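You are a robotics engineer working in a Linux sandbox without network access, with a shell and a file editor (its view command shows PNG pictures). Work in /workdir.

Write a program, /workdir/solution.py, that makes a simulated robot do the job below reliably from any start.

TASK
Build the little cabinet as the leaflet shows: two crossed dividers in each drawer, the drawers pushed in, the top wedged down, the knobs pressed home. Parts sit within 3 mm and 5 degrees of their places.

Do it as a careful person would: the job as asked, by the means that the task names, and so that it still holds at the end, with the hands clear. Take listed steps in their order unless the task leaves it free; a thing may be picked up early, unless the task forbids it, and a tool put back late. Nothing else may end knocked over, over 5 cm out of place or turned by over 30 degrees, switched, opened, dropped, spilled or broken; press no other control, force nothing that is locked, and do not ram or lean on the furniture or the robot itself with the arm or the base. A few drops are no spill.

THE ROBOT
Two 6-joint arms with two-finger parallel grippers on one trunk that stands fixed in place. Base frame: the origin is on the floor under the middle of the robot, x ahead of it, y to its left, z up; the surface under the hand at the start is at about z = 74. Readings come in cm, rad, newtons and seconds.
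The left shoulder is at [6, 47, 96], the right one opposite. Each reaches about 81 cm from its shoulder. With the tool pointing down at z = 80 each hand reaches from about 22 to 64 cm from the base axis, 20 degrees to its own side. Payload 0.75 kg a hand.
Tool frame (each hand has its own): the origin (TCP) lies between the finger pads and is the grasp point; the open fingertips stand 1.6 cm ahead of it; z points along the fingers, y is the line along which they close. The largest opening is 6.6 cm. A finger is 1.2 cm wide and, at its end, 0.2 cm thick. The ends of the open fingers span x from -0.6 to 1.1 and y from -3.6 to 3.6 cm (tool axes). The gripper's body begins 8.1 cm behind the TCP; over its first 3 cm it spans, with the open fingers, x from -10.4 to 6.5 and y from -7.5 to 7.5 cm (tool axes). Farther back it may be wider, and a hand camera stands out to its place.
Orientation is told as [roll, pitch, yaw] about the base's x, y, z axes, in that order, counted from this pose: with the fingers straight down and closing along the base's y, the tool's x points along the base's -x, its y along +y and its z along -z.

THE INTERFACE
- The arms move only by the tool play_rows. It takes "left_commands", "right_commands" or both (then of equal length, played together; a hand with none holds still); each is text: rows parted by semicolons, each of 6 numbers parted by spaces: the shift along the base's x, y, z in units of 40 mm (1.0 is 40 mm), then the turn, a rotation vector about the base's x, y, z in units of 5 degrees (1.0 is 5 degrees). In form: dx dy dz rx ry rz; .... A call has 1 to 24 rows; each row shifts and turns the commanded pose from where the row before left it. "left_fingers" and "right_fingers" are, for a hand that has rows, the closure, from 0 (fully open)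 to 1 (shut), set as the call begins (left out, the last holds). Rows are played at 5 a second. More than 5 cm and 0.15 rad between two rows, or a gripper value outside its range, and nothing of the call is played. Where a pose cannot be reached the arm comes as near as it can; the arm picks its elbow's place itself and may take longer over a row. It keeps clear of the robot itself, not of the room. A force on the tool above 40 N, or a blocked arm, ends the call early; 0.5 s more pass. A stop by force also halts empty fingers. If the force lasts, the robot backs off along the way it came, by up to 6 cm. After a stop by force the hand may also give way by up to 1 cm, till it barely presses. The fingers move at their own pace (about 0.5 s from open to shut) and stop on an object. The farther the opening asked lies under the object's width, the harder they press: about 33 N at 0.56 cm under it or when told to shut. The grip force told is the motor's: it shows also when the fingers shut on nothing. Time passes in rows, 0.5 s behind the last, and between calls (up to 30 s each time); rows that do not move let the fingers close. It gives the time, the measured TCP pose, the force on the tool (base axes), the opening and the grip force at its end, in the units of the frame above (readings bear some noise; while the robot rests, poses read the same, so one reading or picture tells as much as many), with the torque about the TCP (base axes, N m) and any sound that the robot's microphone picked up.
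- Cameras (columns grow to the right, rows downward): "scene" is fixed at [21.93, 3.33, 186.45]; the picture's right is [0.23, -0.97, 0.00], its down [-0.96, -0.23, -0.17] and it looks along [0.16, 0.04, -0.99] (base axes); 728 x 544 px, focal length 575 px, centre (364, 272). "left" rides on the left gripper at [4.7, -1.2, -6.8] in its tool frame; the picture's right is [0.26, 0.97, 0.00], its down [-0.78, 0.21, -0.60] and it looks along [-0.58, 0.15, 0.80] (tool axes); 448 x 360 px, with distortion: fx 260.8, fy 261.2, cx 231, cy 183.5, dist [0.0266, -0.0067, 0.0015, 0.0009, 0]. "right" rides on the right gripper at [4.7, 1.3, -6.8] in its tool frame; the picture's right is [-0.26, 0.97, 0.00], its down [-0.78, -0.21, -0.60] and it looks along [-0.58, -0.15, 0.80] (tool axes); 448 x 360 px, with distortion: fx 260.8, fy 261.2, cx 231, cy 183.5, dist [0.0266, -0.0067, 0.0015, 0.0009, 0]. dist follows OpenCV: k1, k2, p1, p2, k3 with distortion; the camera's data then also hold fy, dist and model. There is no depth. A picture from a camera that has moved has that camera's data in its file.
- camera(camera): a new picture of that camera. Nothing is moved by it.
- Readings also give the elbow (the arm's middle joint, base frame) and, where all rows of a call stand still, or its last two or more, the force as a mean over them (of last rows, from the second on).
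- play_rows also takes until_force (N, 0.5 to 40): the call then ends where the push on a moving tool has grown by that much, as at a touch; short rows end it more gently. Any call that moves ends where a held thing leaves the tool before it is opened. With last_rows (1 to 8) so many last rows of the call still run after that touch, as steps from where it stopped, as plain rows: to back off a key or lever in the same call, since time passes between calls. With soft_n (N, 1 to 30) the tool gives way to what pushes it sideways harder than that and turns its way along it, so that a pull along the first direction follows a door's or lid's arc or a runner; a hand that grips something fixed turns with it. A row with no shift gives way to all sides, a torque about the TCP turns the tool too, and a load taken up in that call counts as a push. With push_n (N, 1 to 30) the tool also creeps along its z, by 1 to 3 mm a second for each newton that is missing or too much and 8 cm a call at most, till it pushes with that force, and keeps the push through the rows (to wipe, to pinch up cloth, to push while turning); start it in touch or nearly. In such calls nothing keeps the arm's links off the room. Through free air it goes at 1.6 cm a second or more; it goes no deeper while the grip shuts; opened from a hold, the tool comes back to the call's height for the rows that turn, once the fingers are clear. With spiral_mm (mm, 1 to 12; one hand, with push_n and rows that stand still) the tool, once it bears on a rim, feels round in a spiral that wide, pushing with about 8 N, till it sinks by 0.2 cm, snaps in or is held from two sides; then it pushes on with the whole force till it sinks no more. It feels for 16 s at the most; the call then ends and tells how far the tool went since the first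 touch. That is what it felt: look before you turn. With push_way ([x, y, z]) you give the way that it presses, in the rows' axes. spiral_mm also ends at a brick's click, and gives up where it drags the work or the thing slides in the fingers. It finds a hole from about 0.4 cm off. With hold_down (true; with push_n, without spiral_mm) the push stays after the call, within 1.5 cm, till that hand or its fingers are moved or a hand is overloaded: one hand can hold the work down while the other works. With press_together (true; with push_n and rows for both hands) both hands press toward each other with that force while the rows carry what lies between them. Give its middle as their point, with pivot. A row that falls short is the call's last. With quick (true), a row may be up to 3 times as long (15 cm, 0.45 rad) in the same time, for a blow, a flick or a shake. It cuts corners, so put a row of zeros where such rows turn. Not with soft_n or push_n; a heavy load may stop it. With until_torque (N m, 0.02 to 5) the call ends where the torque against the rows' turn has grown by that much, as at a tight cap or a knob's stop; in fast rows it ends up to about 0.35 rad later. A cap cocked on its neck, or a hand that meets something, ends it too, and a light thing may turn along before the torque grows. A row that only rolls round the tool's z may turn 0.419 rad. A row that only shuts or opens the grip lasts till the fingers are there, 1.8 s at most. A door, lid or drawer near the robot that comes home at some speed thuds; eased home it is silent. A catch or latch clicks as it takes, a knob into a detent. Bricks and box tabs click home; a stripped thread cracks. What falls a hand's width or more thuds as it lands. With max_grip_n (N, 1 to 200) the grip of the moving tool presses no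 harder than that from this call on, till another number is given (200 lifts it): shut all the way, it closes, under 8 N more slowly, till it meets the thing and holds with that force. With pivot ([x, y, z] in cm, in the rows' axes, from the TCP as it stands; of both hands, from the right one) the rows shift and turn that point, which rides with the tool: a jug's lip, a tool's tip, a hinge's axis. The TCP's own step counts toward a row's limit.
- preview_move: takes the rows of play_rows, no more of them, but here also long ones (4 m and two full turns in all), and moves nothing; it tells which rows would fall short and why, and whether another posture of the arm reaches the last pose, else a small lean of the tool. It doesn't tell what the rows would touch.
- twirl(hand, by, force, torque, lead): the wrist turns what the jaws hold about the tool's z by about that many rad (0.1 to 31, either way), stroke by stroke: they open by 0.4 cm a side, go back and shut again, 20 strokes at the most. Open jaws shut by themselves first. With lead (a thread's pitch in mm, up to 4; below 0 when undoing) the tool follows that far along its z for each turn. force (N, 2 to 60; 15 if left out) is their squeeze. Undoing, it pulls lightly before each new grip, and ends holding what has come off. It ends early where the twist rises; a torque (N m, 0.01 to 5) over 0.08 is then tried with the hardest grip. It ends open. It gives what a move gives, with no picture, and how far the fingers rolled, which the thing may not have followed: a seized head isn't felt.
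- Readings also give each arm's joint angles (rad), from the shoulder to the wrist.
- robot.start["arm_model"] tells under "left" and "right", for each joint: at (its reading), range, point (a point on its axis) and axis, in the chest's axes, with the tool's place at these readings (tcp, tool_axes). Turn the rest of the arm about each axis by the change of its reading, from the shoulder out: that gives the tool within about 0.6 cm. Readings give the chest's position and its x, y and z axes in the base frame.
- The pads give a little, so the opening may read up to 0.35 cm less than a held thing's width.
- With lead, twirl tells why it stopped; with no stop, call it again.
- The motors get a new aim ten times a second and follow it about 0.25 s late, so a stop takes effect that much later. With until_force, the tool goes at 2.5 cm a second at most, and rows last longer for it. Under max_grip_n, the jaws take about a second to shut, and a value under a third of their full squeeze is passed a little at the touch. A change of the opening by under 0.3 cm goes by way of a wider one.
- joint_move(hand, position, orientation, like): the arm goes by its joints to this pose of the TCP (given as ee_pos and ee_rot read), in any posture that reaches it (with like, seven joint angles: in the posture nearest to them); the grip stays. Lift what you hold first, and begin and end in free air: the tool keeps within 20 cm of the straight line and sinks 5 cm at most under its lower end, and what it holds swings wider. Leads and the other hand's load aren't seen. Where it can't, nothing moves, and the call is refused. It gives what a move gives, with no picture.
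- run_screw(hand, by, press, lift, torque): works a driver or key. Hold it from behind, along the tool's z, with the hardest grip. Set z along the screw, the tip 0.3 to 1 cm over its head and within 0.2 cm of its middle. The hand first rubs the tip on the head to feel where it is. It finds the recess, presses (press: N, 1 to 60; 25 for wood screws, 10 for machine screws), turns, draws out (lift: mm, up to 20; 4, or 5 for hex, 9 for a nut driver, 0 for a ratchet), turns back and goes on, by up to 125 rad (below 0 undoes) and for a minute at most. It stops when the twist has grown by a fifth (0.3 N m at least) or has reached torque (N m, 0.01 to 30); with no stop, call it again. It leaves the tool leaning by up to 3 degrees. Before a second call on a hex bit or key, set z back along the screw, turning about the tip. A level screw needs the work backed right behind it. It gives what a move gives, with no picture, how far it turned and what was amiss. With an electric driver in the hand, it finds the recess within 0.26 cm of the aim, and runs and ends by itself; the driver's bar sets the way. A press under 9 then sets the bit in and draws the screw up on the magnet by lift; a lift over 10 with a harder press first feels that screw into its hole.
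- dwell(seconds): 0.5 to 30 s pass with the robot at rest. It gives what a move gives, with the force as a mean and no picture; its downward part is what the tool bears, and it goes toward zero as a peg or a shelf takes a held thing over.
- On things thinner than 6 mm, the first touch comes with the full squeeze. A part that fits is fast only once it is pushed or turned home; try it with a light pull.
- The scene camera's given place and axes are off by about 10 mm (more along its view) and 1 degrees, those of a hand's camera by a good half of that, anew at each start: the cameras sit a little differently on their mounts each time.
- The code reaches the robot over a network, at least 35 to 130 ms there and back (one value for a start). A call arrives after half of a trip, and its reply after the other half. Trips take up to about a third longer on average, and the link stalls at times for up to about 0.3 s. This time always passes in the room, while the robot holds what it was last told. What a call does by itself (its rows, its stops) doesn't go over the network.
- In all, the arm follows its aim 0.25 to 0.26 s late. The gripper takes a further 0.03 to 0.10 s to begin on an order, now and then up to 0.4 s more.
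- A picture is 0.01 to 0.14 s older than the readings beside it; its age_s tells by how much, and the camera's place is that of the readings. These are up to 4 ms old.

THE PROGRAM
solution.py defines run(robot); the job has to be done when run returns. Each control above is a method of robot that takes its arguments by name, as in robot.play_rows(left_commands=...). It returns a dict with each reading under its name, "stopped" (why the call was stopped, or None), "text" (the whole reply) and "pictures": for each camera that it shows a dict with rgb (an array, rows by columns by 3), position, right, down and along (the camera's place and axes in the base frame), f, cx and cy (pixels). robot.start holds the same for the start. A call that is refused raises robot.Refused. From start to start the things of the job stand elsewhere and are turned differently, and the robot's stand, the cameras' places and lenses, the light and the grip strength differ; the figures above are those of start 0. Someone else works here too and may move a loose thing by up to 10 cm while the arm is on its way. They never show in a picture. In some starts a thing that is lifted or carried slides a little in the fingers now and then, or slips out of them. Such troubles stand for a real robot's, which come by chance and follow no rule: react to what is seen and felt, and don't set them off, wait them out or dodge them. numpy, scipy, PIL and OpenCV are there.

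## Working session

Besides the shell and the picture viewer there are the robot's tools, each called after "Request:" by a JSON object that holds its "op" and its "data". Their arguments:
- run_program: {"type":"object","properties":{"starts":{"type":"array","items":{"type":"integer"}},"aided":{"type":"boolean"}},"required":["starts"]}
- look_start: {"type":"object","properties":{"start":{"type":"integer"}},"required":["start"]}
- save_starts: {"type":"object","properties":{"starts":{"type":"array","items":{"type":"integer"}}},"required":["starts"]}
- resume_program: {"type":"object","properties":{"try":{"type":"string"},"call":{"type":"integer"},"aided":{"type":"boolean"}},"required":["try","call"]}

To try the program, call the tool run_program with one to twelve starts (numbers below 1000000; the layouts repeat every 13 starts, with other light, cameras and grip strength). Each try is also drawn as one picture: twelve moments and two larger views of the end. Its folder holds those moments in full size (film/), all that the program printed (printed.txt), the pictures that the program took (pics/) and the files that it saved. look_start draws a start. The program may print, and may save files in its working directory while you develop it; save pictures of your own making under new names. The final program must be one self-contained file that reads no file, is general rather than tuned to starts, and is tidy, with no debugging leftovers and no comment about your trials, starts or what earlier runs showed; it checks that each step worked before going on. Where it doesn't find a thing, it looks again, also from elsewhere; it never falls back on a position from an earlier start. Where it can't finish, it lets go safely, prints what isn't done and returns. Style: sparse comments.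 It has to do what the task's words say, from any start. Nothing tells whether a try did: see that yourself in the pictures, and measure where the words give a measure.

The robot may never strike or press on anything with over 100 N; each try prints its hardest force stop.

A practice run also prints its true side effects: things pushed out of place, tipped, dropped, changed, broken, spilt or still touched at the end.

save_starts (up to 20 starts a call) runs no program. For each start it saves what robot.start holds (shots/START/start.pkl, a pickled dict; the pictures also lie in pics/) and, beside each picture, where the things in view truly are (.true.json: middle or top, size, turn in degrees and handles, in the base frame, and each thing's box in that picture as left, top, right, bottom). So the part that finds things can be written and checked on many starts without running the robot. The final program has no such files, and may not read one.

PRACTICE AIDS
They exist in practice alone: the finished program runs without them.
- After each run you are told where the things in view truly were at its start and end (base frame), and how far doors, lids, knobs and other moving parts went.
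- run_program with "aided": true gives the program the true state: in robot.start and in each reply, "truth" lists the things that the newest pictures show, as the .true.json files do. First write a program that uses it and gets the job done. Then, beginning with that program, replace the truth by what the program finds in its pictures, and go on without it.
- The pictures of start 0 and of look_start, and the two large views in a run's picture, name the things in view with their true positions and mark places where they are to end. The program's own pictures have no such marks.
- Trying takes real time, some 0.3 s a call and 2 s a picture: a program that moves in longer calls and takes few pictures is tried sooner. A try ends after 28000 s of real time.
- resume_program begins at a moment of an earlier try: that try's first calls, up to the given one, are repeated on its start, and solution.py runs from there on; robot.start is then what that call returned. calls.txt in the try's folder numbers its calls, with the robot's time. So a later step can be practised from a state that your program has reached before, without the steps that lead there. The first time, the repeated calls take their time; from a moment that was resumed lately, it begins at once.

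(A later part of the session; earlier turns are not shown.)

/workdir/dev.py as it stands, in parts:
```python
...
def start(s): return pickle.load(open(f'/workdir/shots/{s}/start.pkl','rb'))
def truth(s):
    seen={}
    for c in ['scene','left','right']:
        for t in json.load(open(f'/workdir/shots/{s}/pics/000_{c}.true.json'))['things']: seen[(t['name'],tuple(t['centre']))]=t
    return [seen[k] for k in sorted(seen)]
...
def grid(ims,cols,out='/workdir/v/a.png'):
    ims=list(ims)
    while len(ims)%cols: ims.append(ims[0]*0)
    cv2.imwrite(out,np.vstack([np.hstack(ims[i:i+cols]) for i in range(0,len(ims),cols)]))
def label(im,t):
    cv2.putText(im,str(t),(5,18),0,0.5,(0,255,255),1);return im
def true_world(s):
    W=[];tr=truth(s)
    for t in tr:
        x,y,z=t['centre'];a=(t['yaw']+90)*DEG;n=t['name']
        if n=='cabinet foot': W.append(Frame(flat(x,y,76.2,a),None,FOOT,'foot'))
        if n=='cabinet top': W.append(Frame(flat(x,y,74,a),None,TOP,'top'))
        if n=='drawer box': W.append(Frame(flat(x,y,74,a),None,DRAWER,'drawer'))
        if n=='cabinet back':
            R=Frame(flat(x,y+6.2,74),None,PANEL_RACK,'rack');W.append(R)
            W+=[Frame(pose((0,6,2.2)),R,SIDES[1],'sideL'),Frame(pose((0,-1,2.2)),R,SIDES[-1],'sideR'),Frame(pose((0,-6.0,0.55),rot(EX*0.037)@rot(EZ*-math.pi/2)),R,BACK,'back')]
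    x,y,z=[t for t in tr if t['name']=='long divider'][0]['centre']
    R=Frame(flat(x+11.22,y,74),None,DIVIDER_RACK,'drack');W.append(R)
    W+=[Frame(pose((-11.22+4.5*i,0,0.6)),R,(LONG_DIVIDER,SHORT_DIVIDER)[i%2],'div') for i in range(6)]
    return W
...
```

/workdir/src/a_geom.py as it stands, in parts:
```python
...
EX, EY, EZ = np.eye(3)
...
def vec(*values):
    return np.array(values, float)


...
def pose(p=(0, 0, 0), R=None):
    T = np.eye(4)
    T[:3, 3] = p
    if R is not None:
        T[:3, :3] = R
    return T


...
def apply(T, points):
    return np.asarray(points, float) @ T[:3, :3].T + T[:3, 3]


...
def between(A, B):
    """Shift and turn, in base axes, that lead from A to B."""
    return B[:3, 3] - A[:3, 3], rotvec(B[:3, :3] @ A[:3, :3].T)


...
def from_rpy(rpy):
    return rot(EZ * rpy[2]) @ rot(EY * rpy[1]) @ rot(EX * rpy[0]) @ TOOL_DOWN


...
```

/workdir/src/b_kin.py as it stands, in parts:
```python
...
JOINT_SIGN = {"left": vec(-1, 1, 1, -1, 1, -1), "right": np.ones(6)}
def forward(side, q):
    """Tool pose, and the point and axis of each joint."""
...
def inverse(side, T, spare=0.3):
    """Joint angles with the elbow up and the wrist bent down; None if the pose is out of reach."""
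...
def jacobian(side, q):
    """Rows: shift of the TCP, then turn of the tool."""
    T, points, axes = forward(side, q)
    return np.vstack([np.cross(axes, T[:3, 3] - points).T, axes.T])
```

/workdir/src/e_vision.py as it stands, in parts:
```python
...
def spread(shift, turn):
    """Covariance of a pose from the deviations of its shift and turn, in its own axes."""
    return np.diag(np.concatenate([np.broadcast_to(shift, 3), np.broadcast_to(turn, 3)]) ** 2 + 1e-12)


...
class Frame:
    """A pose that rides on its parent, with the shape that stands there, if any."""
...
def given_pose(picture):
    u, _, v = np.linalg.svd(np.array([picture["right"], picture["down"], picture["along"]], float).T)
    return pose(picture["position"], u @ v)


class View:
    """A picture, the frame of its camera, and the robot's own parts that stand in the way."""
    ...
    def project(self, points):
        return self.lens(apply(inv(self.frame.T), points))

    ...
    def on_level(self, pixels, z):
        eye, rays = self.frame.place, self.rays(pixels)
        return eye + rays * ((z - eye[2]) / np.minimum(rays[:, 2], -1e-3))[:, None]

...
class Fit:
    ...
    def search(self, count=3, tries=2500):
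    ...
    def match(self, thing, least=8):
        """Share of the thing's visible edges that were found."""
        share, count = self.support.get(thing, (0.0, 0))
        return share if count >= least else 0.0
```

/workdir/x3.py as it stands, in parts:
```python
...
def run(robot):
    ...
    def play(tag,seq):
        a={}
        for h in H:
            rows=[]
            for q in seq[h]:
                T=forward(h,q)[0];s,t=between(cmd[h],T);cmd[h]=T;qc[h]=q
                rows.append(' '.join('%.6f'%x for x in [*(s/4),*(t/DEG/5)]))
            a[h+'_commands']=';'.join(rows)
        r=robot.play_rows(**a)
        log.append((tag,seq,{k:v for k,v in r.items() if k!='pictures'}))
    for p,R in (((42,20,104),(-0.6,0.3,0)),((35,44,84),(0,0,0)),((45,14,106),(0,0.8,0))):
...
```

View /workdir/v/a.png

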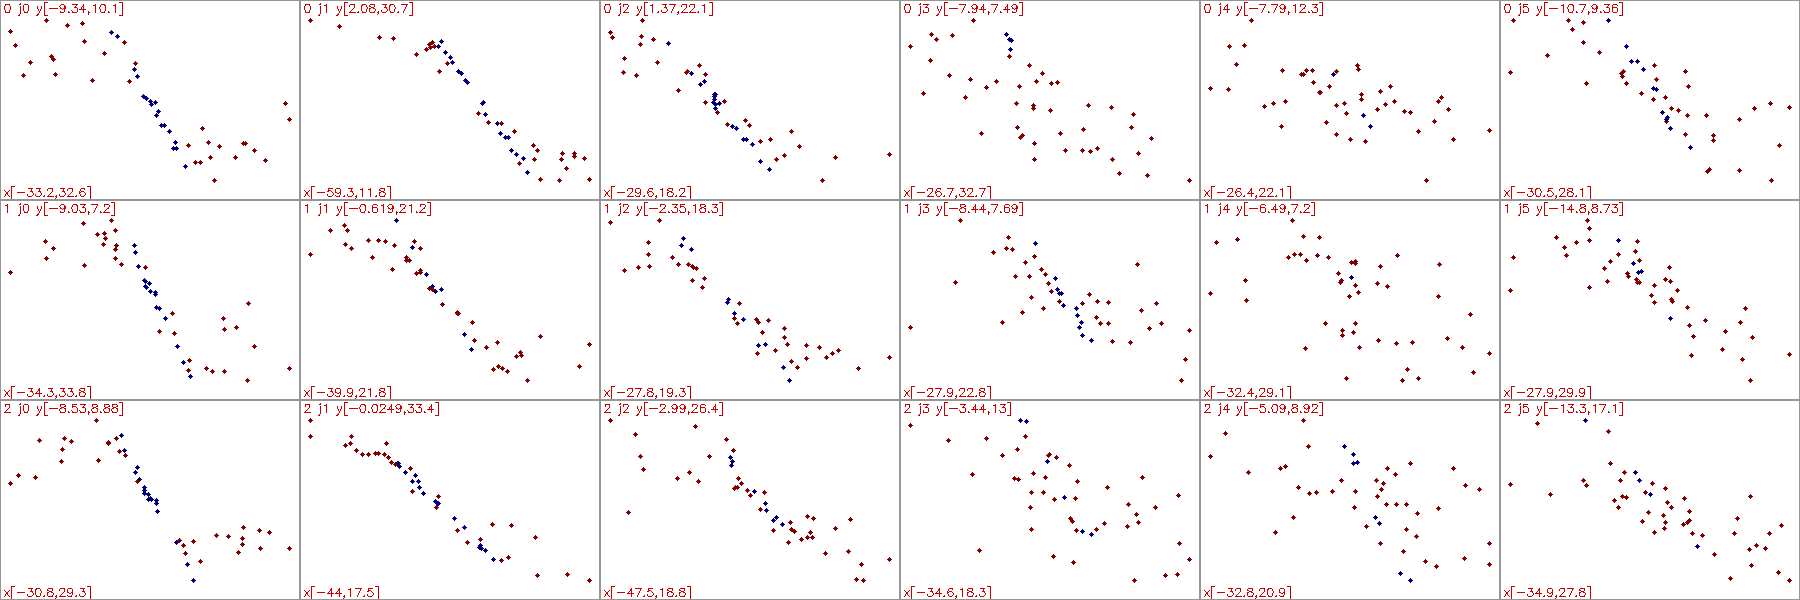

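```bash
cd /workdir && cat > k5.py <<'EOF'
exec(open('dev.py').read())
def toolT(r,h): return pose(r[h+'_ee_pos'],from_rpy(r[h+'_ee_rot']))
log=pickle.load(open('runs/007_start4/log.pkl','rb'))
N=len(log)//3;h='right'
L=log[N:2*N]
Q=np.array([inverse(h,toolT(r,h),0) for t,s,r in L]);C=np.array([s[h][-1] for t,s,r in L]);tag=np.array([t for t,s,r in L])
A=np.array([np.array(r[h+'_joint angles'])[[0,1,3,4,5,6]]*JOINT_SIGN[h] for t,s,r in L])
print(((Q-A)*1000).mean(0),((Q-A)*1000).std(0))
np.set_printoptions(precision=1,linewidth=200)
for i in list(range(0,30))+list(range(55,80)):
    print(tag[i][:4].ljust(4),' '.join('%6.1f'%x for x in (C[i]-C[0])*1000),'|',' '.join('%6.1f'%x for x in (Q[i]-C[0])*1000),'|',L[i][2][h+'_ft_force'],round(L[i][2]['time']-L[i-1][2]['time'],1))
print(L[3][2]['text'])
EOF
python k5.py
```

```text
[-0.162 -0.538  0.454  0.217 -0.693  0.533] [0.78  0.828 0.826 0.974 1.038 1.351]
step    0.0    0.0    0.0    0.0    0.0    0.0 |    0.7    1.3   -1.6    3.9    1.9   -7.7 | [1.2, 0.1, 1.7] -204.8
wait    0.0    0.0    0.0    0.0    0.0    0.0 |   -0.0    1.8    2.3    4.5    1.5   -7.9 | [0.6, 0.7, 1.3] 2.2
step   20.8   -9.0   -4.5  -15.2   -6.7   -5.9 |   17.1    2.7    1.1  -13.8   -1.0   -6.7 | [1.4, 0.5, -0.7] 0.7
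step    8.8  -18.1  -10.8    1.7  -33.4  -23.0 |   13.4    3.1    0.0   -1.5  -32.5  -19.5 | [-0.1, 0.3, -2.6] 0.9
step    4.7  -13.3   -5.3   11.8  -25.9  -47.4 |    8.0    0.5    0.2   15.0  -24.3  -49.1 | [0.1, -0.3, -1.7] 0.8
step   -0.8  -15.1   14.3   29.1   -6.4  -36.7 |    3.5   -0.8   13.5   27.6   -5.8  -42.7 | [2.0, 1.1, -0.9] 0.8
step   26.8  -36.0    7.1   17.5  -20.0  -33.5 |   17.8  -16.2   12.1   23.4  -12.8  -40.4 | [2.2, -0.3, -1.5] 0.7
step   24.2  -13.7  -10.9   40.9    5.3  -35.1 |   18.6  -12.8    1.3   38.2    8.7  -40.9 | [-2.4, -1.2, 0.2] 0.9
step   36.5  -16.4   -5.5   43.1  -15.9  -36.6 |   28.3  -11.7    0.7   38.6  -13.9  -36.7 | [0.5, -1.0, -0.4] 0.8
step   24.5  -25.9    2.3   46.6   -4.0  -43.9 |   28.4  -12.2    5.4   43.9  -10.4  -41.3 | [1.8, 1.5, -2.4] 0.7
step   19.8  -52.1    5.5   38.6  -25.6  -55.5 |   26.0  -35.6    7.1   42.6  -21.6  -50.0 | [2.2, 1.0, -0.6] 0.8
step   14.8  -33.9    3.9   42.5  -12.7  -53.5 |   20.1  -32.7    9.3   41.7   -8.6  -53.0 | [-0.8, 0.4, 0.9] 0.8
wait   14.8  -33.9    3.9   42.5  -12.7  -53.5 |   19.4  -31.7    8.9   42.0   -6.1  -53.9 | [-0.5, -0.1, -0.4] 2.1
step  -14.9  -23.7  -10.5   39.6  -10.2  -24.0 |  -13.0  -24.4    7.9   40.1   -7.6  -35.0 | [-3.1, 0.1, 0.2] 0.8
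step  -29.1  -20.8    6.8   35.0   17.9  -13.0 |  -26.5  -20.3   12.2   40.3   12.0  -21.5 | [1.1, -0.4, 1.0] 0.8
step  -39.6  -18.9  -15.6   36.5   20.7  -38.0 |  -33.9  -14.4    2.5   35.2   17.3  -33.3 | [-3.1, 0.9, -0.4] 0.7
step  -35.2    5.1   -9.8   34.7   14.1  -41.7 |  -34.7    6.3   -0.2   35.0   11.4  -40.1 | [-0.7, 0.2, 1.1] 0.8
step  -33.6    2.3    7.3   27.4   11.0  -45.5 |  -33.9    9.5    9.2   25.7    9.3  -41.8 | [0.3, 0.4, 0.0] 0.8
step   -8.8    5.2   11.2   24.4   -1.9  -43.3 |  -14.4    8.8   13.5   25.1    1.8  -43.8 | [0.2, -0.7, 1.1] 0.7
step  -12.3  -22.8   -0.3   28.3    6.8  -45.0 |  -14.0   -3.1   12.0   27.6   10.0  -42.2 | [0.8, 0.1, -1.7] 0.8
step  -14.5  -24.5   -2.5    8.9    9.6  -40.8 |  -13.8   -6.8   10.1   16.5   11.2  -43.2 | [0.2, 0.7, -2.5] 0.8
step  -12.9  -22.2   -7.1   13.7    7.5  -61.4 |  -13.0   -8.2    6.4   14.9    9.3  -55.2 | [0.3, 0.6, -2.2] 0.8
step    4.7  -23.8    3.6    3.8    6.0  -56.7 |    0.9   -6.5    5.7    1.2    3.7  -55.6 | [2.5, -0.8, -0.8] 0.7
wait    4.7  -23.8    3.6    3.8    6.0  -56.7 |    1.0   -7.2    6.8    1.2    3.4  -55.5 | [2.1, 0.3, -1.9] 2.3
step    6.8  -20.8    8.2   24.0  -23.0  -82.7 |    2.5   -8.9    7.4   20.5  -17.4  -79.5 | [1.2, 0.6, -0.1] 0.7
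step   -1.6   -9.9    9.8   17.2  -18.7  -74.0 |    3.0   -6.1    7.5   19.4  -15.2  -77.3 | [0.1, 0.1, 1.3] 0.8
step  -20.7  -13.5   12.7   27.4   -4.2  -57.2 |  -16.4   -5.0   14.8   26.7   -9.8  -68.9 | [1.1, -0.1, 0.9] 0.8
step  -23.6  -37.4    8.9   22.7  -12.2  -53.1 |  -20.8  -16.9   16.4   25.4  -18.5  -63.4 | [2.0, 0.5, -1.1] 0.7
step  -46.6  -34.2   13.5   18.3  -31.0  -46.9 |  -41.5  -16.8   14.6   21.8  -26.7  -54.5 | [0.3, 0.8, -1.3] 0.8
step  -44.7  -47.5   11.8   24.5  -13.2  -49.0 |  -42.2  -30.2   16.9   21.4  -19.5  -51.9 | [4.0, -0.2, -1.3] 0.8
re1    -7.5  -24.9    0.9   23.3  -15.7  -16.0 |   -1.4   -7.2   17.1   21.9  -20.7  -23.5 | [0.0, -0.3, -2.9] 1.6
re1   -10.8  -26.7   -4.5   23.2  -14.5  -18.5 |   -8.5   -7.6   10.7   20.0  -14.8  -29.2 | [0.2, 1.1, -1.9] 1.6
re1    -9.7  -27.6   -3.5   20.0   -7.5  -19.5 |   -9.0   -8.2    6.5   19.0    0.2  -19.1 | [-0.8, 0.1, -2.7] 1.6
re1    -3.2  -26.7   -3.0   21.6  -13.5  -15.9 |  -11.5   -5.9   -5.3   23.2  -12.8  -11.5 | [3.3, -0.4, -2.2] 1.5
re1    -9.6  -24.1   -5.9   21.1  -11.6  -14.4 |  -15.0  -15.8  -11.6   18.6   -7.4  -17.7 | [0.7, -0.7, 1.3] 1.6
re1   -10.3  -24.5   -1.0   21.6  -13.7  -20.1 |  -15.1  -27.4    1.9   18.1  -12.1  -13.5 | [0.5, 0.1, 1.2] 1.6
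re1    -6.9  -26.2   -1.3   21.5  -10.5  -17.6 |   -2.6   -9.9   19.6   21.4  -16.4  -16.3 | [-0.9, 0.2, -2.0] 1.5
re1    -5.1  -25.9   -3.8   22.0  -14.8  -19.6 |   -0.5   -8.3    1.5   29.8  -21.7  -16.2 | [2.7, 1.6, -1.2] 1.6
re1    -8.3  -28.0   -2.5   20.1  -16.1  -14.3 |  -15.8  -10.2   -0.2   26.6  -19.9  -15.2 | [3.5, -0.1, -1.3] 1.6
re1    -9.5  -26.9   -2.2   19.7  -13.8  -17.3 |  -15.3   -7.3   10.8   14.9  -11.9  -22.3 | [-0.5, -0.8, -2.0] 1.5
re1    -6.3  -25.8   -1.3   17.9  -12.2  -16.3 |  -14.8  -27.3   15.4   13.3   -8.4  -20.7 | [-2.5, -0.7, 0.9] 1.6
re1   -10.9  -27.0   -2.2   21.4  -14.3  -16.4 |   -9.8   -8.8    2.3   26.1  -17.7  -13.9 | [3.1, 0.4, -1.9] 1.6
re3    -7.2  -27.1   -3.5   20.2  -12.4  -17.9 |   -0.9  -23.9   11.0   19.1   -8.8  -15.9 | [-2.3, 0.5, 0.2] 1.9
re3    -6.8  -28.1   -2.0   20.0   -8.1  -21.9 |  -10.4   -5.6   -4.0   18.8   -6.0   -9.2 | [3.5, -0.1, -1.6] 2.1
re3   -11.0  -23.9   -2.0   23.5   -7.7  -20.7 |  -15.2   -0.3   -7.0   19.6   -1.3  -16.6 | [3.4, -0.1, -1.7] 2.0
re3    -9.0  -27.0   -1.7   19.4  -12.2  -15.1 |   -1.5   -8.7   -0.7   17.5  -12.2  -22.4 | [2.0, 0.2, -1.5] 1.9
re3    -5.5  -23.0   -0.7   20.8  -13.6  -19.0 |    0.5  -19.7    0.2   16.1  -12.0  -21.3 | [0.9, -0.7, 1.2] 2.0
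re3    -7.9  -22.8   -3.6   19.7  -14.6  -19.9 |  -16.7   -2.8    7.0   20.8  -10.9  -28.0 | [-0.2, -1.0, -1.5] 2.0
re3    -9.2  -30.3    0.9   16.4   -9.2  -17.3 |  -21.5  -26.7   14.1   16.5   -3.9  -29.7 | [-3.3, -1.3, 0.1] 1.9
re3    -4.9  -25.4   -0.9   17.0   -9.2  -16.6 |  -14.5   -4.2    7.6   21.8   -3.2  -26.6 | [0.6, -1.0, -1.9] 2.0
re3   -13.3  -28.2   -1.9   19.0  -13.3  -17.3 |  -23.7   -6.8   -5.4   21.6   -9.7  -31.5 | [2.6, -0.5, -1.2] 2.0
re3    -3.5  -26.8   -0.1   17.3  -11.0  -15.6 |    4.1   -5.8   12.5    8.8   -7.5  -17.7 | [-0.8, 0.3, -2.3] 2.0
re3    -6.9  -26.2   -2.2   23.4  -14.6  -20.2 |  -16.4   -5.8   -1.4   20.4  -15.5  -13.4 | [2.7, 0.2, -1.9] 2.1
re3    -8.5  -28.5   -2.0   20.4  -13.5  -20.0 |  -15.9   -8.8   -1.1   15.6  -15.5  -14.4 | [3.1, 0.1, -1.5] 2.0
re8    -8.1  -26.8   -2.0   19.1  -12.1  -15.9 |  -14.8  -22.8   11.9   13.2   -9.5  -22.7 | [-2.9, -1.2, 1.1] 3.0
time: 216.4
left_ee_pos: [35.15, 43.55, 83.75]
left_ee_rot: [0.0, -0.026, -0.042]
left_ft_force: [0.4, -0.8, 2.1]
left_ft_torque: [-0.02, 0.05, 0.01]
left_finger_gap: 6.59
left_gripper_force: 0.1
left_joint angles: [0.119, 0.073, 0.0, 2.307, -0.003, 0.735, 0.079]
left_elbow: [14.05, 46.02, 125.21]
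right_ee_pos: [34.94, -43.68, 83.12]
right_ee_rot: [-0.016, 0.009, 0.04]
right_ft_force: [-0.1, 0.3, -2.6]
right_ft_torque: [0.0, 0.07, -0.03]
right_finger_gap: 6.6
right_gripper_force: 0.0
right_joint angles: [0.124, 0.105, 0.0, 2.295, -0.023, 0.752, 0.099]
right_elbow: [15.07, -45.93, 125.0]
left joints allow a turn about the tool's z of: [3.142, -2.967]
right joints allow a turn about the tool's z of: [2.967, -3.142]
chest position: [0.0, -0.01, 95.99]
chest axes: [[1.0, 0.0, 0.0], [0.0, 1.0, 0.0], [0.0, 0.0, 1.0]]
```

```bash
cd /workdir && cat > k6.py <<'EOF'
exec(open('dev.py').read())
def toolT(r,h): return pose(r[h+'_ee_pos'],from_rpy(r[h+'_ee_rot']))
np.set_printoptions(precision=2,linewidth=200)
for s in (4,15):
 log=pickle.load(open(f'runs/007_start{s}/log.pkl','rb'))
 N=len(log)//3
 for h in ('left','right'):
  for b in range(3):
    L=log[b*N:(b+1)*N]
    Q=np.array([inverse(h,toolT(r,h),0) for t,s_,r in L]);C=np.array([s_[h][-1] for t,s_,r in L]);tag=np.array([t for t,s_,r in L])
    A=np.array([np.array(r[h+'_joint angles'])[[0,1,3,4,5,6]]*JOINT_SIGN[h] for t,s_,r in L])
    J=jacobian(h,C[0])
    i=np.where([t[:2]=='re' for t in tag])[0];sg=np.array([np.sign(L[k][1][h][-1]-L[k][1][h][2]) for k in i])
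    E=(Q-C)[i]*1000
    for j in range(6):
        for g in (1,-1): E[sg[:,j]==g,j]-=E[sg[:,j]==g,j].mean()
    X=E@J.T
    d=np.where([t[:2]=='di' for t in tag])[0];D=((Q-C)[d]*1000)@J.T
    w=np.where(tag=='wait')[0];Wt=((Q[w]-Q[w-1])*1000)@J.T
    k=vec(.01,.01,.01,1,1,1)
    print(s,h,b,E.std(0),'cart',X.std(0)*k,'indep',np.sqrt((J**2)@E.var(0))*k,'dither',D.std(0)*k,'wait',np.sqrt((Wt**2).mean(0))*k)
 print(np.corrcoef(E.T))
 log[0]
EOF
python k6.py
```

```text
4 left 0 [1.64 2.52 3.79 2.06 3.   3.04] cart [0.67 0.54 0.68 2.09 1.89 2.29] indep [0.95 0.9  1.76 3.77 4.52 3.35] dither [0.75 0.87 1.05 1.89 2.93 1.71] wait [0.14 0.12 0.28 0.88 0.88 0.93]
4 left 1 [2.12 2.72 3.2  3.47 3.06 4.42] cart [0.89 0.52 0.57 2.43 2.3  2.1 ] indep [1.49 0.79 1.04 2.46 5.17 5.49] dither [0.59 0.44 0.53 1.66 2.6  1.72] wait [0.44 0.06 0.31 0.04 1.27 0.98]
4 left 2 [1.89 2.13 3.21 2.58 3.05 3.56] cart [0.67 0.71 0.74 2.43 1.95 2.32] indep [0.79 1.06 1.66 4.73 3.28 3.73] dither [0.98 0.82 1.09 2.67 2.41 2.2 ] wait [0.48 0.3  0.71 4.29 1.82 3.45]
4 right 0 [2.08 2.63 3.67 3.08 2.89 3.68] cart [0.63 0.66 0.66 2.56 2.37 2.59] indep [1.02 1.06 1.77 4.1  4.73 4.1 ] dither [1.12 0.55 0.83 2.04 3.49 2.28] wait [0.16 0.19 0.46 0.68 1.06 0.89]
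4 right 1 [2.87 2.63 3.19 3.08 3.65 4.43] cart [0.85 0.69 0.67 2.26 2.17 2.47] indep [1.56 0.94 0.98 2.18 5.49 5.74] dither [0.56 0.62 0.38 1.19 2.05 3.12] wait [0.78 0.19 0.43 0.07 2.24 0.45]
4 right 2 [1.47 2.35 4.44 3.4  3.65 4.49] cart [0.59 0.62 1.11 1.79 2.53 2.  ] indep [0.81 1.12 2.11 6.01 4.28 4.24] dither [0.71 0.77 1.51 3.01 3.28 3.4 ] wait [0.27 0.19 0.29 0.71 1.27 1.19]
[[ 1.   -0.01  0.19 -0.58  0.05  0.53]
 [-0.01  1.   -0.57  0.13  0.15 -0.04]
 [ 0.19 -0.57  1.   -0.56 -0.77  0.63]
 [-0.58  0.13 -0.56  1.    0.59 -0.77]
 [ 0.05  0.15 -0.77  0.59  1.   -0.57]
 [ 0.53 -0.04  0.63 -0.77 -0.57  1.  ]]
15 left 0 [2.15 1.8  3.67 3.1  3.02 3.51] cart [0.61 0.71 0.83 2.85 2.49 2.03] indep [1.03 1.08 1.55 4.04 4.48 4.  ] dither [0.71 0.81 0.63 1.92 2.26 1.34] wait [0.34 0.19 0.56 1.18 1.87 0.81]
15 left 1 [2.19 2.31 3.61 2.79 4.58 4.89] cart [0.72 0.51 0.84 1.9  2.01 2.35] indep [1.75 0.77 1.04 2.09 6.25 5.7 ] dither [0.87 0.46 0.52 1.04 2.55 1.84] wait [0.52 0.65 0.31 2.6  2.24 1.21]
15 left 2 [1.88 1.87 4.06 3.06 2.9  4.37] cart [0.52 0.84 0.88 2.47 2.06 1.99] indep [0.83 1.09 1.88 5.47 3.78 4.01] dither [0.69 0.81 1.21 2.45 2.13 2.38] wait [0.17 0.22 1.03 1.52 1.74 1.78]
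15 right 0 [1.64 2.36 3.08 2.78 3.31 3.45] cart [0.62 0.75 0.85 2.65 3.35 2.73] indep [0.92 0.91 1.55 3.89 4.43 3.68] dither [0.64 0.86 1.16 2.42 2.11 1.71] wait [0.57 0.46 0.55 1.99 3.65 1.34]
15 right 1 [2.7  2.52 2.8  3.5  2.82 4.23] cart [0.71 0.51 0.55 2.49 2.4  3.46] indep [1.31 0.94 0.95 2.52 4.69 5.59] dither [0.53 0.49 0.67 1.16 2.71 2.22] wait [0.37 0.1  0.37 0.06 1.67 0.01]
15 right 2 [1.91 1.95 4.73 3.59 4.02 5.17] cart [0.58 0.8  1.05 3.25 2.12 2.12] indep [0.96 1.31 2.08 6.49 4.34 4.97] dither [0.7  0.99 1.39 3.38 2.6  2.86] wait [0.44 0.33 0.96 2.44 2.14 1.85]
[[ 1.    0.29 -0.2  -0.35  0.46  0.27]
 [ 0.29  1.   -0.63  0.13  0.54 -0.24]
 [-0.2  -0.63  1.   -0.59 -0.77  0.64]
 [-0.35  0.13 -0.59  1.    0.27 -0.83]
 [ 0.46  0.54 -0.77  0.27  1.   -0.49]
 [ 0.27 -0.24  0.64 -0.83 -0.49  1.  ]]
```

```bash
cd /workdir && cat > t5.py <<'EOF'
exec(open('dev.py').read())
ims=[]
for s in range(13):
    p=start(s)['pictures']['scene'];v=View(p,Frame(given_pose(p)))
    X,Y=np.meshgrid(np.arange(82,8,-0.25),np.arange(62,-58,-0.25),indexing='ij')
    px=v.project(np.stack([X,Y,X*0+75],-1)).astype(np.float32)
    im=cv2.remap(np.ascontiguousarray(v.rgb[:,:,::-1]),px[...,0],px[...,1],cv2.INTER_CUBIC)
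    for x in range(20,81,10): cv2.putText(im,str(x),(0,int((82-x)*4)+3),0,0.3,(255,255,0))
    for y in range(-50,61,10): cv2.putText(im,str(y),(int((62-y)*4)-6,290),0,0.3,(255,255,0))
    ims.append(label(im,s))
    print(s,[(t['name'][-4:],*t['centre'][:2],t['yaw']) for t in truth(s) if t['name'] in('cabinet foot','cabinet top','drawer box','tusk wedge','cabinet back') or 'knob' in t['name']])
grid(ims,4)
EOF
python t5.py
```

```text
0 [('back', 51.3, -19.7, 0.0), ('foot', 51.0, 7.7, 78.0), (' top', 33.0, -11.1, -95.0), (' box', 32.4, 26.7, -96.0), (' box', 44.5, 28.1, -91.0), (' box', 56.5, 28.2, -92.0), ('edge', 47.3, -37.9, -6.0), ('edge', 54.0, -30.4, -61.0)]
1 [('back', 56.3, -24.7, 0.0), ('foot', 41.8, 2.0, -177.0), (' top', 38.8, -18.2, -98.0), (' box', 38.2, 20.7, -93.0), (' box', 50.8, 20.2, -83.0), (' box', 63.2, 22.5, -90.0), ('edge', 31.4, -32.4, 164.0), ('edge', 51.1, -43.8, 157.0)]
2 [('back', 51.3, -19.7, 0.0), ('foot', 45.1, 6.9, -82.0), (' top', 34.2, -15.9, -87.0), (' box', 31.8, 26.3, -81.0), (' box', 44.8, 25.9, -86.0), (' box', 60.5, 27.6, -91.0), ('knob', 51.2, -41.8, -105.0), ('edge', 62.3, -24.1, 17.0), ('edge', 62.6, 10.8, -61.0)]
3 [('back', 51.3, -24.7, 0.0), ('foot', 46.5, 4.1, -24.0), (' top', 35.2, -18.8, -92.0), (' box', 30.5, 23.7, -91.0), (' box', 43.2, 23.4, -85.0), (' box', 60.9, 23.8, -91.0), ('edge', 30.3, -48.2, -16.0), ('edge', 53.9, -38.2, 92.0)]
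4 [('back', 51.3, -19.7, 0.0), ('foot', 42.3, 7.9, 63.0), (' top', 34.1, -15.0, -90.0), (' box', 31.7, 29.1, -96.0), (' box', 45.0, 27.7, -89.0), (' box', 58.2, 27.5, -90.0), ('edge', 56.9, 3.7, 7.0), ('edge', 65.7, -19.2, -130.0)]
5 [('back', 51.3, -19.7, 0.0), ('foot', 41.0, 9.2, -153.0), (' top', 32.7, -14.7, -91.0), (' box', 34.0, 29.0, -88.0), (' box', 45.5, 27.5, -90.0), (' box', 57.4, 28.2, -92.0), ('edge', 59.3, 5.8, 142.0), ('edge', 63.2, -4.7, 179.0)]
6 [('back', 46.3, -24.7, 0.0), ('foot', 45.5, 1.9, 1.0), (' top', 28.9, -20.7, -96.0), (' box', 26.3, 14.5, -94.0), (' box', 38.3, 22.9, -86.0), (' box', 57.7, 20.0, -73.0), ('edge', 25.3, -44.4, -114.0), ('edge', 44.4, -43.7, 94.0)]
7 [('back', 56.3, -24.7, 0.0), ('foot', 38.8, 2.4, -66.0), (' top', 38.6, -22.8, -85.0), (' box', 37.5, 23.0, -87.0), (' box', 49.9, 23.7, -95.0), (' box', 63.4, 22.0, -94.0), ('edge', 44.4, -45.8, -31.0), ('edge', 57.6, -31.0, 51.0)]
8 [('back', 46.3, -24.7, 0.0), ('foot', 49.1, 0.2, 176.0), (' top', 30.5, -20.1, -91.0), (' box', 26.9, 21.7, -100.0), (' box', 41.1, 22.3, -98.0), (' box', 54.2, 17.5, -96.0), ('edge', 24.2, -45.2, -65.0), ('edge', 40.0, -44.0, 98.0)]
9 [('back', 46.3, -24.7, 0.0), ('foot', 36.3, 3.6, -35.0), (' top', 27.0, -21.2, -92.0), (' box', 25.6, 22.5, -91.0), (' box', 40.0, 23.0, -80.0), (' box', 52.7, 22.4, -88.0), ('knob', 64.4, -28.6, -27.0), ('edge', 46.4, -49.4, 9.0)]
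10 [('back', 51.3, -19.7, 0.0), ('foot', 49.7, 4.9, 96.0), (' top', 34.5, -10.7, -89.0), (' box', 32.6, 28.5, -92.0), (' box', 46.5, 28.0, -92.0), (' box', 60.8, 26.0, -116.0), ('edge', 28.1, -33.1, 126.0), ('edge', 49.9, -30.9, -76.0)]
11 [('back', 51.3, -14.7, 0.0), ('foot', 40.4, 12.1, 156.0), (' top', 32.8, -10.3, -97.0), (' box', 32.5, 34.1, -92.0), (' box', 45.8, 32.1, -90.0), (' box', 60.1, 34.2, -70.0), ('edge', 55.9, -22.3, -15.0), ('edge', 56.4, 13.2, 19.0)]
12 [('back', 56.3, -14.7, 0.0), ('foot', 57.5, 12.2, 9.0), (' top', 39.4, -9.1, 76.0), (' box', 38.6, 31.3, -94.0), (' box', 50.8, 29.1, -92.0), (' box', 64.2, 32.3, -97.0), ('edge', 48.5, -33.4, -173.0), ('edge', 68.1, -20.0, -147.0)]
```

View /workdir/v/a.png

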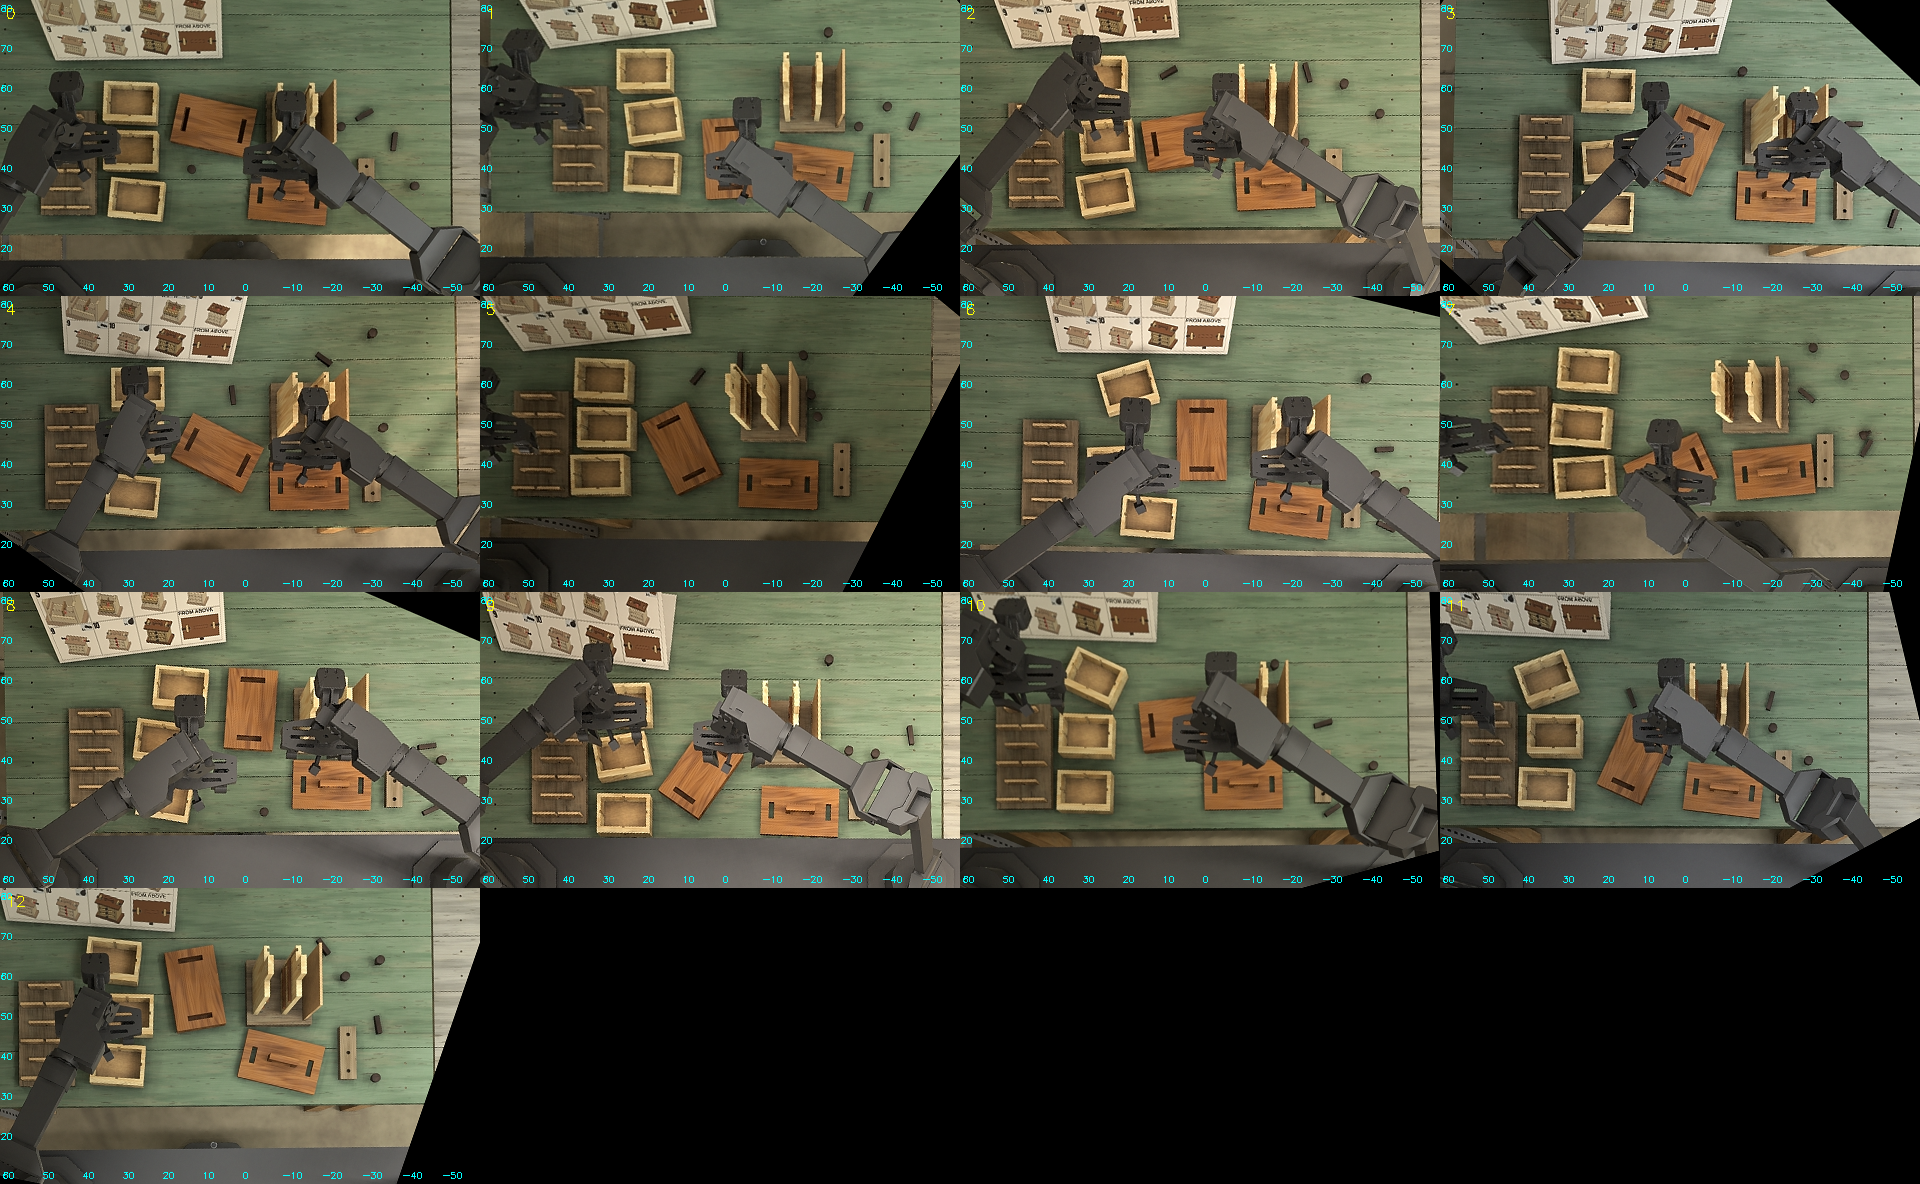

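```bash
cd /workdir && cat > k7.py <<'EOF'
exec(open('dev.py').read())
def toolT(r,h): return pose(r[h+'_ee_pos'],from_rpy(r[h+'_ee_rot']))
def lever(h,q):
    T,P,A=forward(h,q)
    pts=[(P[2],1),(P[3],2),(apply(T,[0,0,-11]),5),(apply(T,[-5,0,-11]),5)]
    return np.array([[np.cross(c-P[j],-EZ)@A[j]/100*9.81*(k>=j) for c,k in pts] for j in range(6)])
rows=[]
for s in (4,2,10):
  log,_=pickle.load(open(f'runs/006_start{s}/log.pkl','rb'));last={}
  for h,r,p,cmd in log:
    qc=inverse(h,cmd);q=inverse(h,toolT(r,h),0)
    if h in last: rows.append((s,h,lever(h,q),q-qc,qc-last[h],0))
    last[h]=qc
for s in (4,15):
  for t,seq,r in pickle.load(open(f'runs/007_start{s}/log.pkl','rb')):
    if t in('re3','re8'):
      for h in seq:
        q=inverse(h,toolT(r,h),0);rows.append((s+100,h,lever(h,q),q-seq[h][-1],10*(seq[h][-1]-seq[h][2]),1))
L=np.array([r[2] for r in rows]);E=np.array([r[3] for r in rows])*1000;D=np.array([r[4] for r in rows]);kind=np.array([r[5] for r in rows])
from scipy.optimize import least_squares
def model(p):
    tau=L@np.r_[p[:2],0.9,p[2]]
    a,f0,f1=p[3:21].reshape(3,6)
    return a*tau-np.sign(D)*(f0+f1*np.abs(tau))
ok=np.abs(D)>0.05
r=least_squares(lambda p:np.r_[((model(p)-E)*ok).ravel(),0.01*p],np.r_[1,.5,0.1,np.ones(18)],loss='soft_l1',f_scale=3)
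print(r.x[:3]);print(r.x[3:].reshape(3,6))
res=(E-model(r.x))
for key in sorted({(x[0],x[1]) for x in rows}):
    m=np.array([(x[0],x[1])==key for x in rows])
    print(key,'mean',np.array([res[m&ok[:,j],j].mean() for j in range(6)]).round(1),'fric',np.array([(-np.sign(D)*res)[m&ok[:,j],j].mean() for j in range(6)]).round(1),'std',np.array([res[m&ok[:,j],j].std() for j in range(6)]).round(1))
tau=L@np.r_[r.x[:2],0.9,r.x[2]];print(tau.min(0),tau.max(0))
EOF
python k7.py
```

```text
[ 1.186 -0.098  0.249]
[[ 0.     2.846  2.855  8.161  6.725 12.104]
 [ 5.502  3.827  7.441  2.402  1.444  6.038]
 [-0.     1.18  -0.109  1.885  1.725 -3.326]]
(2, 'left') mean [ 0.4  0.1 -1.6 -1.3  1.6  0.1] fric [ 0.3 -0.1 -0.1  1.6 -0.7  2.1] std [2.4 2.8 4.1 6.7 4.6 7. ]
(2, 'right') mean [ 0.4  1.1 -0.  -1.1 -1.   1.6] fric [-0.1  1.3  2.1  0.1 -0.3  0.4] std [1.6 3.1 5.1 2.9 3.9 3.9]
(4, 'left') mean [ 0.7  0.7 -2.7  0.9  2.6 -1.4] fric [-0.4 -0.1  0.6  1.8  0.8  3.5] std [1.8 2.5 4.  6.3 4.4 6.8]
(4, 'right') mean [ 0.1  0.4 -0.5  0.6  0.4 -1. ] fric [ 0.4  0.4  0.   0.3 -0.   0.6] std [2.2 3.  4.7 4.4 3.5 5. ]
(10, 'left') mean [-0.4 -0.1 -1.9 -0.7  1.4 -1.2] fric [ 0.3 -0.6 -1.2  3.4 -0.5  2.4] std [2.8 3.1 5.1 6.7 5.5 7.4]
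(10, 'right') mean [ 0.9  1.1 -0.   0.1 -1.3  1.6] fric [-1.   0.6  2.5  0.6  1.3  1.4] std [2.1 2.1 4.  3.1 3.7 4.2]
(104, 'left') mean [-0.9  0.5 -0.1  1.1  0.2 -0.4] fric [-0.6 -0.3 -0.1 -0.1  0.3 -0.8] std [1.8 2.8 2.9 2.5 3.2 3.8]
(104, 'right') mean [-0.3 -0.4 -0.2 -0.6  1.2 -0.7] fric [ 0.5 -0.3 -0.1  0.5  0.6 -0.9] std [2.6 2.4 3.2 3.  3.4 4.4]
(115, 'left') mean [-1.3 -0.1 -0.3  0.6  1.  -0.2] fric [ 0.2 -0.2 -0.8 -1.1 -0.6 -1.1] std [2.  2.2 4.2 3.6 4.2 4.3]
(115, 'right') mean [ 0.2 -0.5  0.9 -0.2 -0.8 -1.1] fric [ 0.4  0.3 -1.  -1.2 -0.7 -0.8] std [2.5 2.2 4.  3.5 4.  5.1]
[ 0.     1.393  1.859 -0.645 -0.551 -0.068] [0.    8.851 3.538 0.643 0.585 0.061]
```

```bash
cd /workdir && cat > t6.py <<'EOF'
exec(open('dev.py').read())
ims=[]
for s in (4,2,10):
    log,p=pickle.load(open(f'runs/006_start{s}/log.pkl','rb'))
    cam=Frame(given_pose(p));v=View(p,cam);W=true_world(s)
    f=Fit([v],W,W,{cam:spread(1.2,0.02)}).search(6,8000)
    print(between(given_pose(p),cam.T),cam.place,[round(f.match(w),2) for w in W])
    ims.append(np.ascontiguousarray(p['rgb'][:,:,::-1]))
ims.append(cv2.imread('runs/004_start4/pics/039_scene.png'))
grid(ims,2)
EOF
python t6.py
```

```text
(array([-0.223,  0.151, -0.146]), array([ 0.002, -0.001, -0.012])) [  8.037  31.901 217.224] [0.85, 0.88, 0.79, 0.93, 0.92, 0.85, 0.85, 0.9, 0.91, 0.91, 0.91, 0.98, 0.94, 0.88, 0.92, 0.95]
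(array([-1.154,  0.619,  0.689]), array([ 0.003,  0.005, -0.006])) [-10.084  -6.491 215.149] [0.87, 0.94, 0.77, 0.97, 0.9, 0.86, 0.89, 0.87, 0.9, 0.82, 0.93, 0.95, 0.92, 0.98, 0.9, 0.93]
(array([-0.146, -0.976,  0.176]), array([-0.006, -0.006, -0.009])) [ -0.706  -4.426 184.756] [0.91, 0.82, 0.75, 0.97, 0.84, 0.87, 0.87, 0.82, 0.84, 0.87, 0.87, 0.91, 0.88, 0.93, 0.9, 0.9]
```

View /workdir/v/a.png

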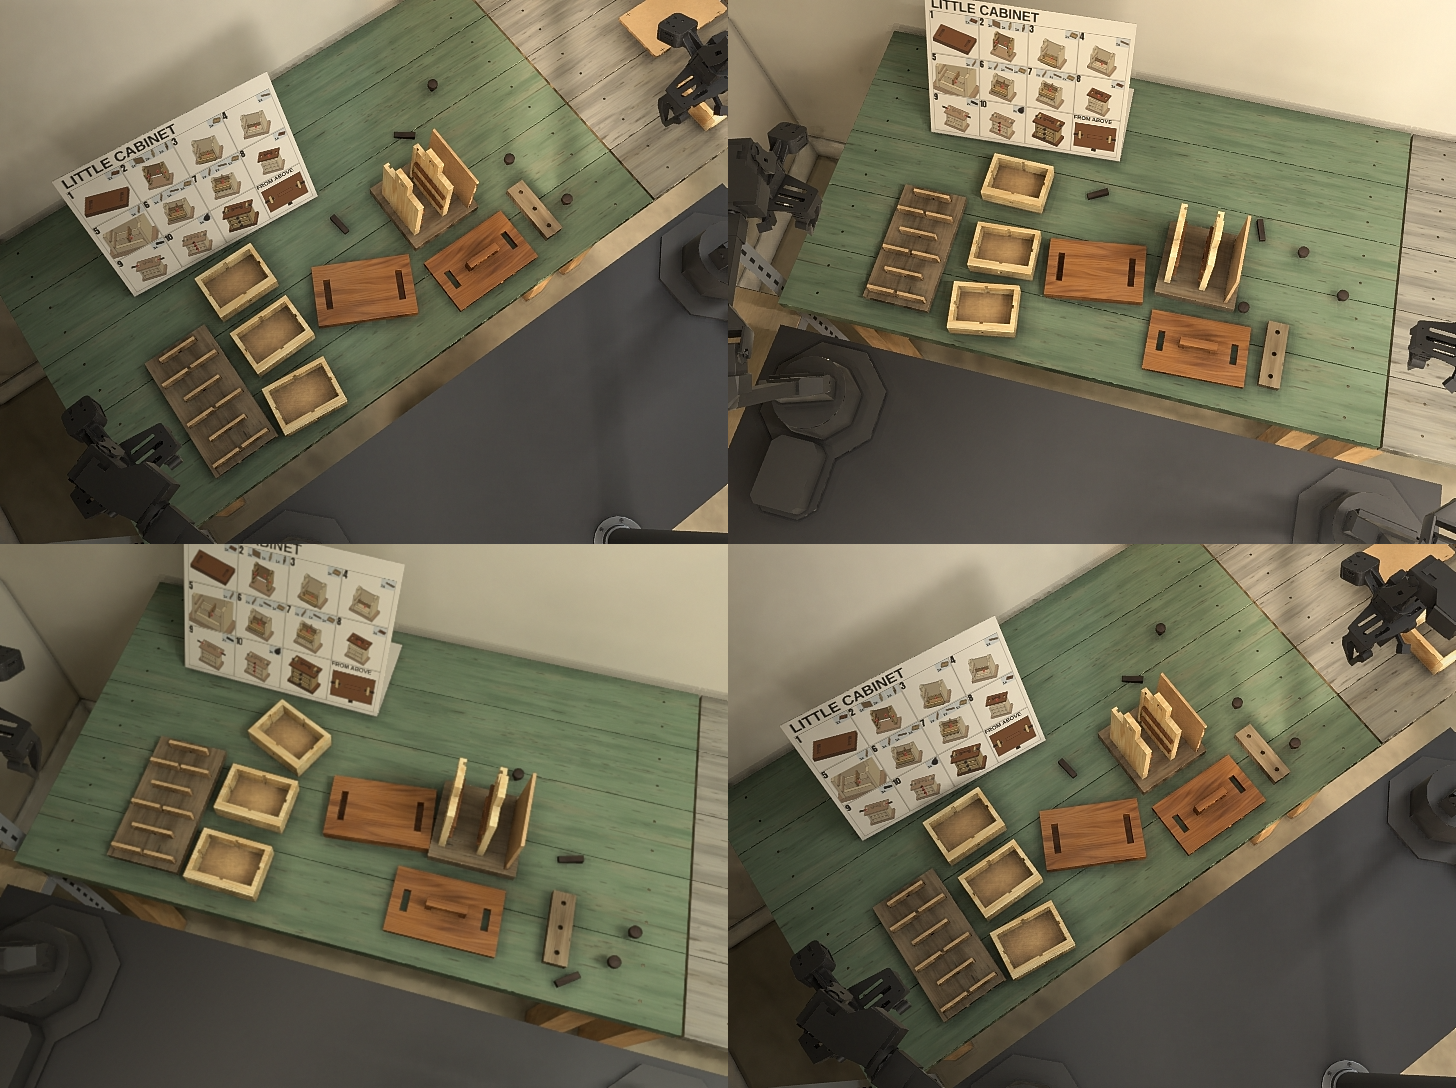

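```bash
cd /workdir && cat > t6.py <<'EOF'
exec(open('dev.py').read())
E={4:[(410,417),(720,186)],2:[(52,326),(713,480)],10:[(10,351),(600,490)]}
ims=[]
for s in (4,2,10):
    log,p=pickle.load(open(f'runs/006_start{s}/log.pkl','rb'))
    cam=Frame(given_pose(p));v=View(p,cam);W=true_world(s)
    f=Fit([v],W,W,{cam:spread(1.2,0.02)}).search(6,8000)
    for z in (74,80,83,86): print(s,z,v.on_level(E[s],z)[:,:2].ravel())
    X,Y=np.meshgrid(np.arange(50,15,-0.05),np.arange(-20,-50,-0.05),indexing='ij')
    px=v.project(np.stack([X,Y,X*0+76],-1)).astype(np.float32)
    ims.append(cv2.remap(np.ascontiguousarray(v.rgb[:,:,::-1]),px[...,0],px[...,1],cv2.INTER_CUBIC))
grid(ims,3)
EOF
python t6.py; python - <<'EOF'
import pickle
s=pickle.load(open('/workdir/shots/0/start.pkl','rb'))
print([k for k in s]); print(s['text'][:1500])
EOF
```

```text
4 74 [ 17.165  15.045  18.026 -66.087]
4 80 [ 16.783  15.751  17.607 -61.982]
4 83 [ 16.592  16.104  17.398 -59.93 ]
4 86 [ 16.4    16.457  17.189 -57.877]
2 74 [ 19.368  65.058  20.377 -64.054]
2 80 [ 18.116  62.017  19.082 -61.607]
2 83 [ 17.49   60.496  18.434 -60.384]
2 86 [ 16.864  58.975  17.787 -59.161]
10 74 [ 17.656  64.829  20.71  -39.646]
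10 80 [ 16.661  61.077  19.55  -37.738]
10 83 [ 16.164  59.201  18.97  -36.784]
10 86 [ 15.667  57.325  18.39  -35.83 ]
['stopped', 'text', 'time', 'left_ee_pos', 'left_ee_rot', 'left_ft_force', 'left_ft_torque', 'left_finger_gap', 'left_gripper_force', 'left_joint angles', 'left_elbow', 'right_ee_pos', 'right_ee_rot', 'right_ft_force', 'right_ft_torque', 'right_finger_gap', 'right_gripper_force', 'right_joint angles', 'right_elbow', 'chest position', 'chest axes', 'pictures', 'arm_model']
time: 0.0
left_ee_pos: [37.91, 29.68, 102.52]
left_ee_rot: [0.011, 0.016, -0.002]
left_ft_force: [-0.1, 0.2, -0.7]
left_ft_torque: [0.0, 0.05, -0.01]
left_finger_gap: 6.6
left_gripper_force: 0.1
left_joint angles: [0.497, 0.031, 0.0, 1.649, 0.0, 1.48, 0.494]
left_elbow: [12.06, 43.76, 125.54]
right_ee_pos: [34.72, -5.87, 102.91]
right_ee_rot: [-0.021, 0.014, 0.005]
right_ft_force: [0.3, -0.5, 0.4]
right_ft_torque: [-0.01, 0.0, 0.0]
right_finger_gap: 6.6
right_gripper_force: 0.0
right_joint angles: [0.962, 0.562, 0.0, 0.852, 0.0, 1.752, 0.955]
right_elbow: [17.74, -29.8, 118.24]
chest position: [0.01, -0.02, 96.01]
chest axes: [[1.0, 0.0, 0.0], [0.0, 1.0, 0.0], [0.0, 0.0, 1.0]]
```

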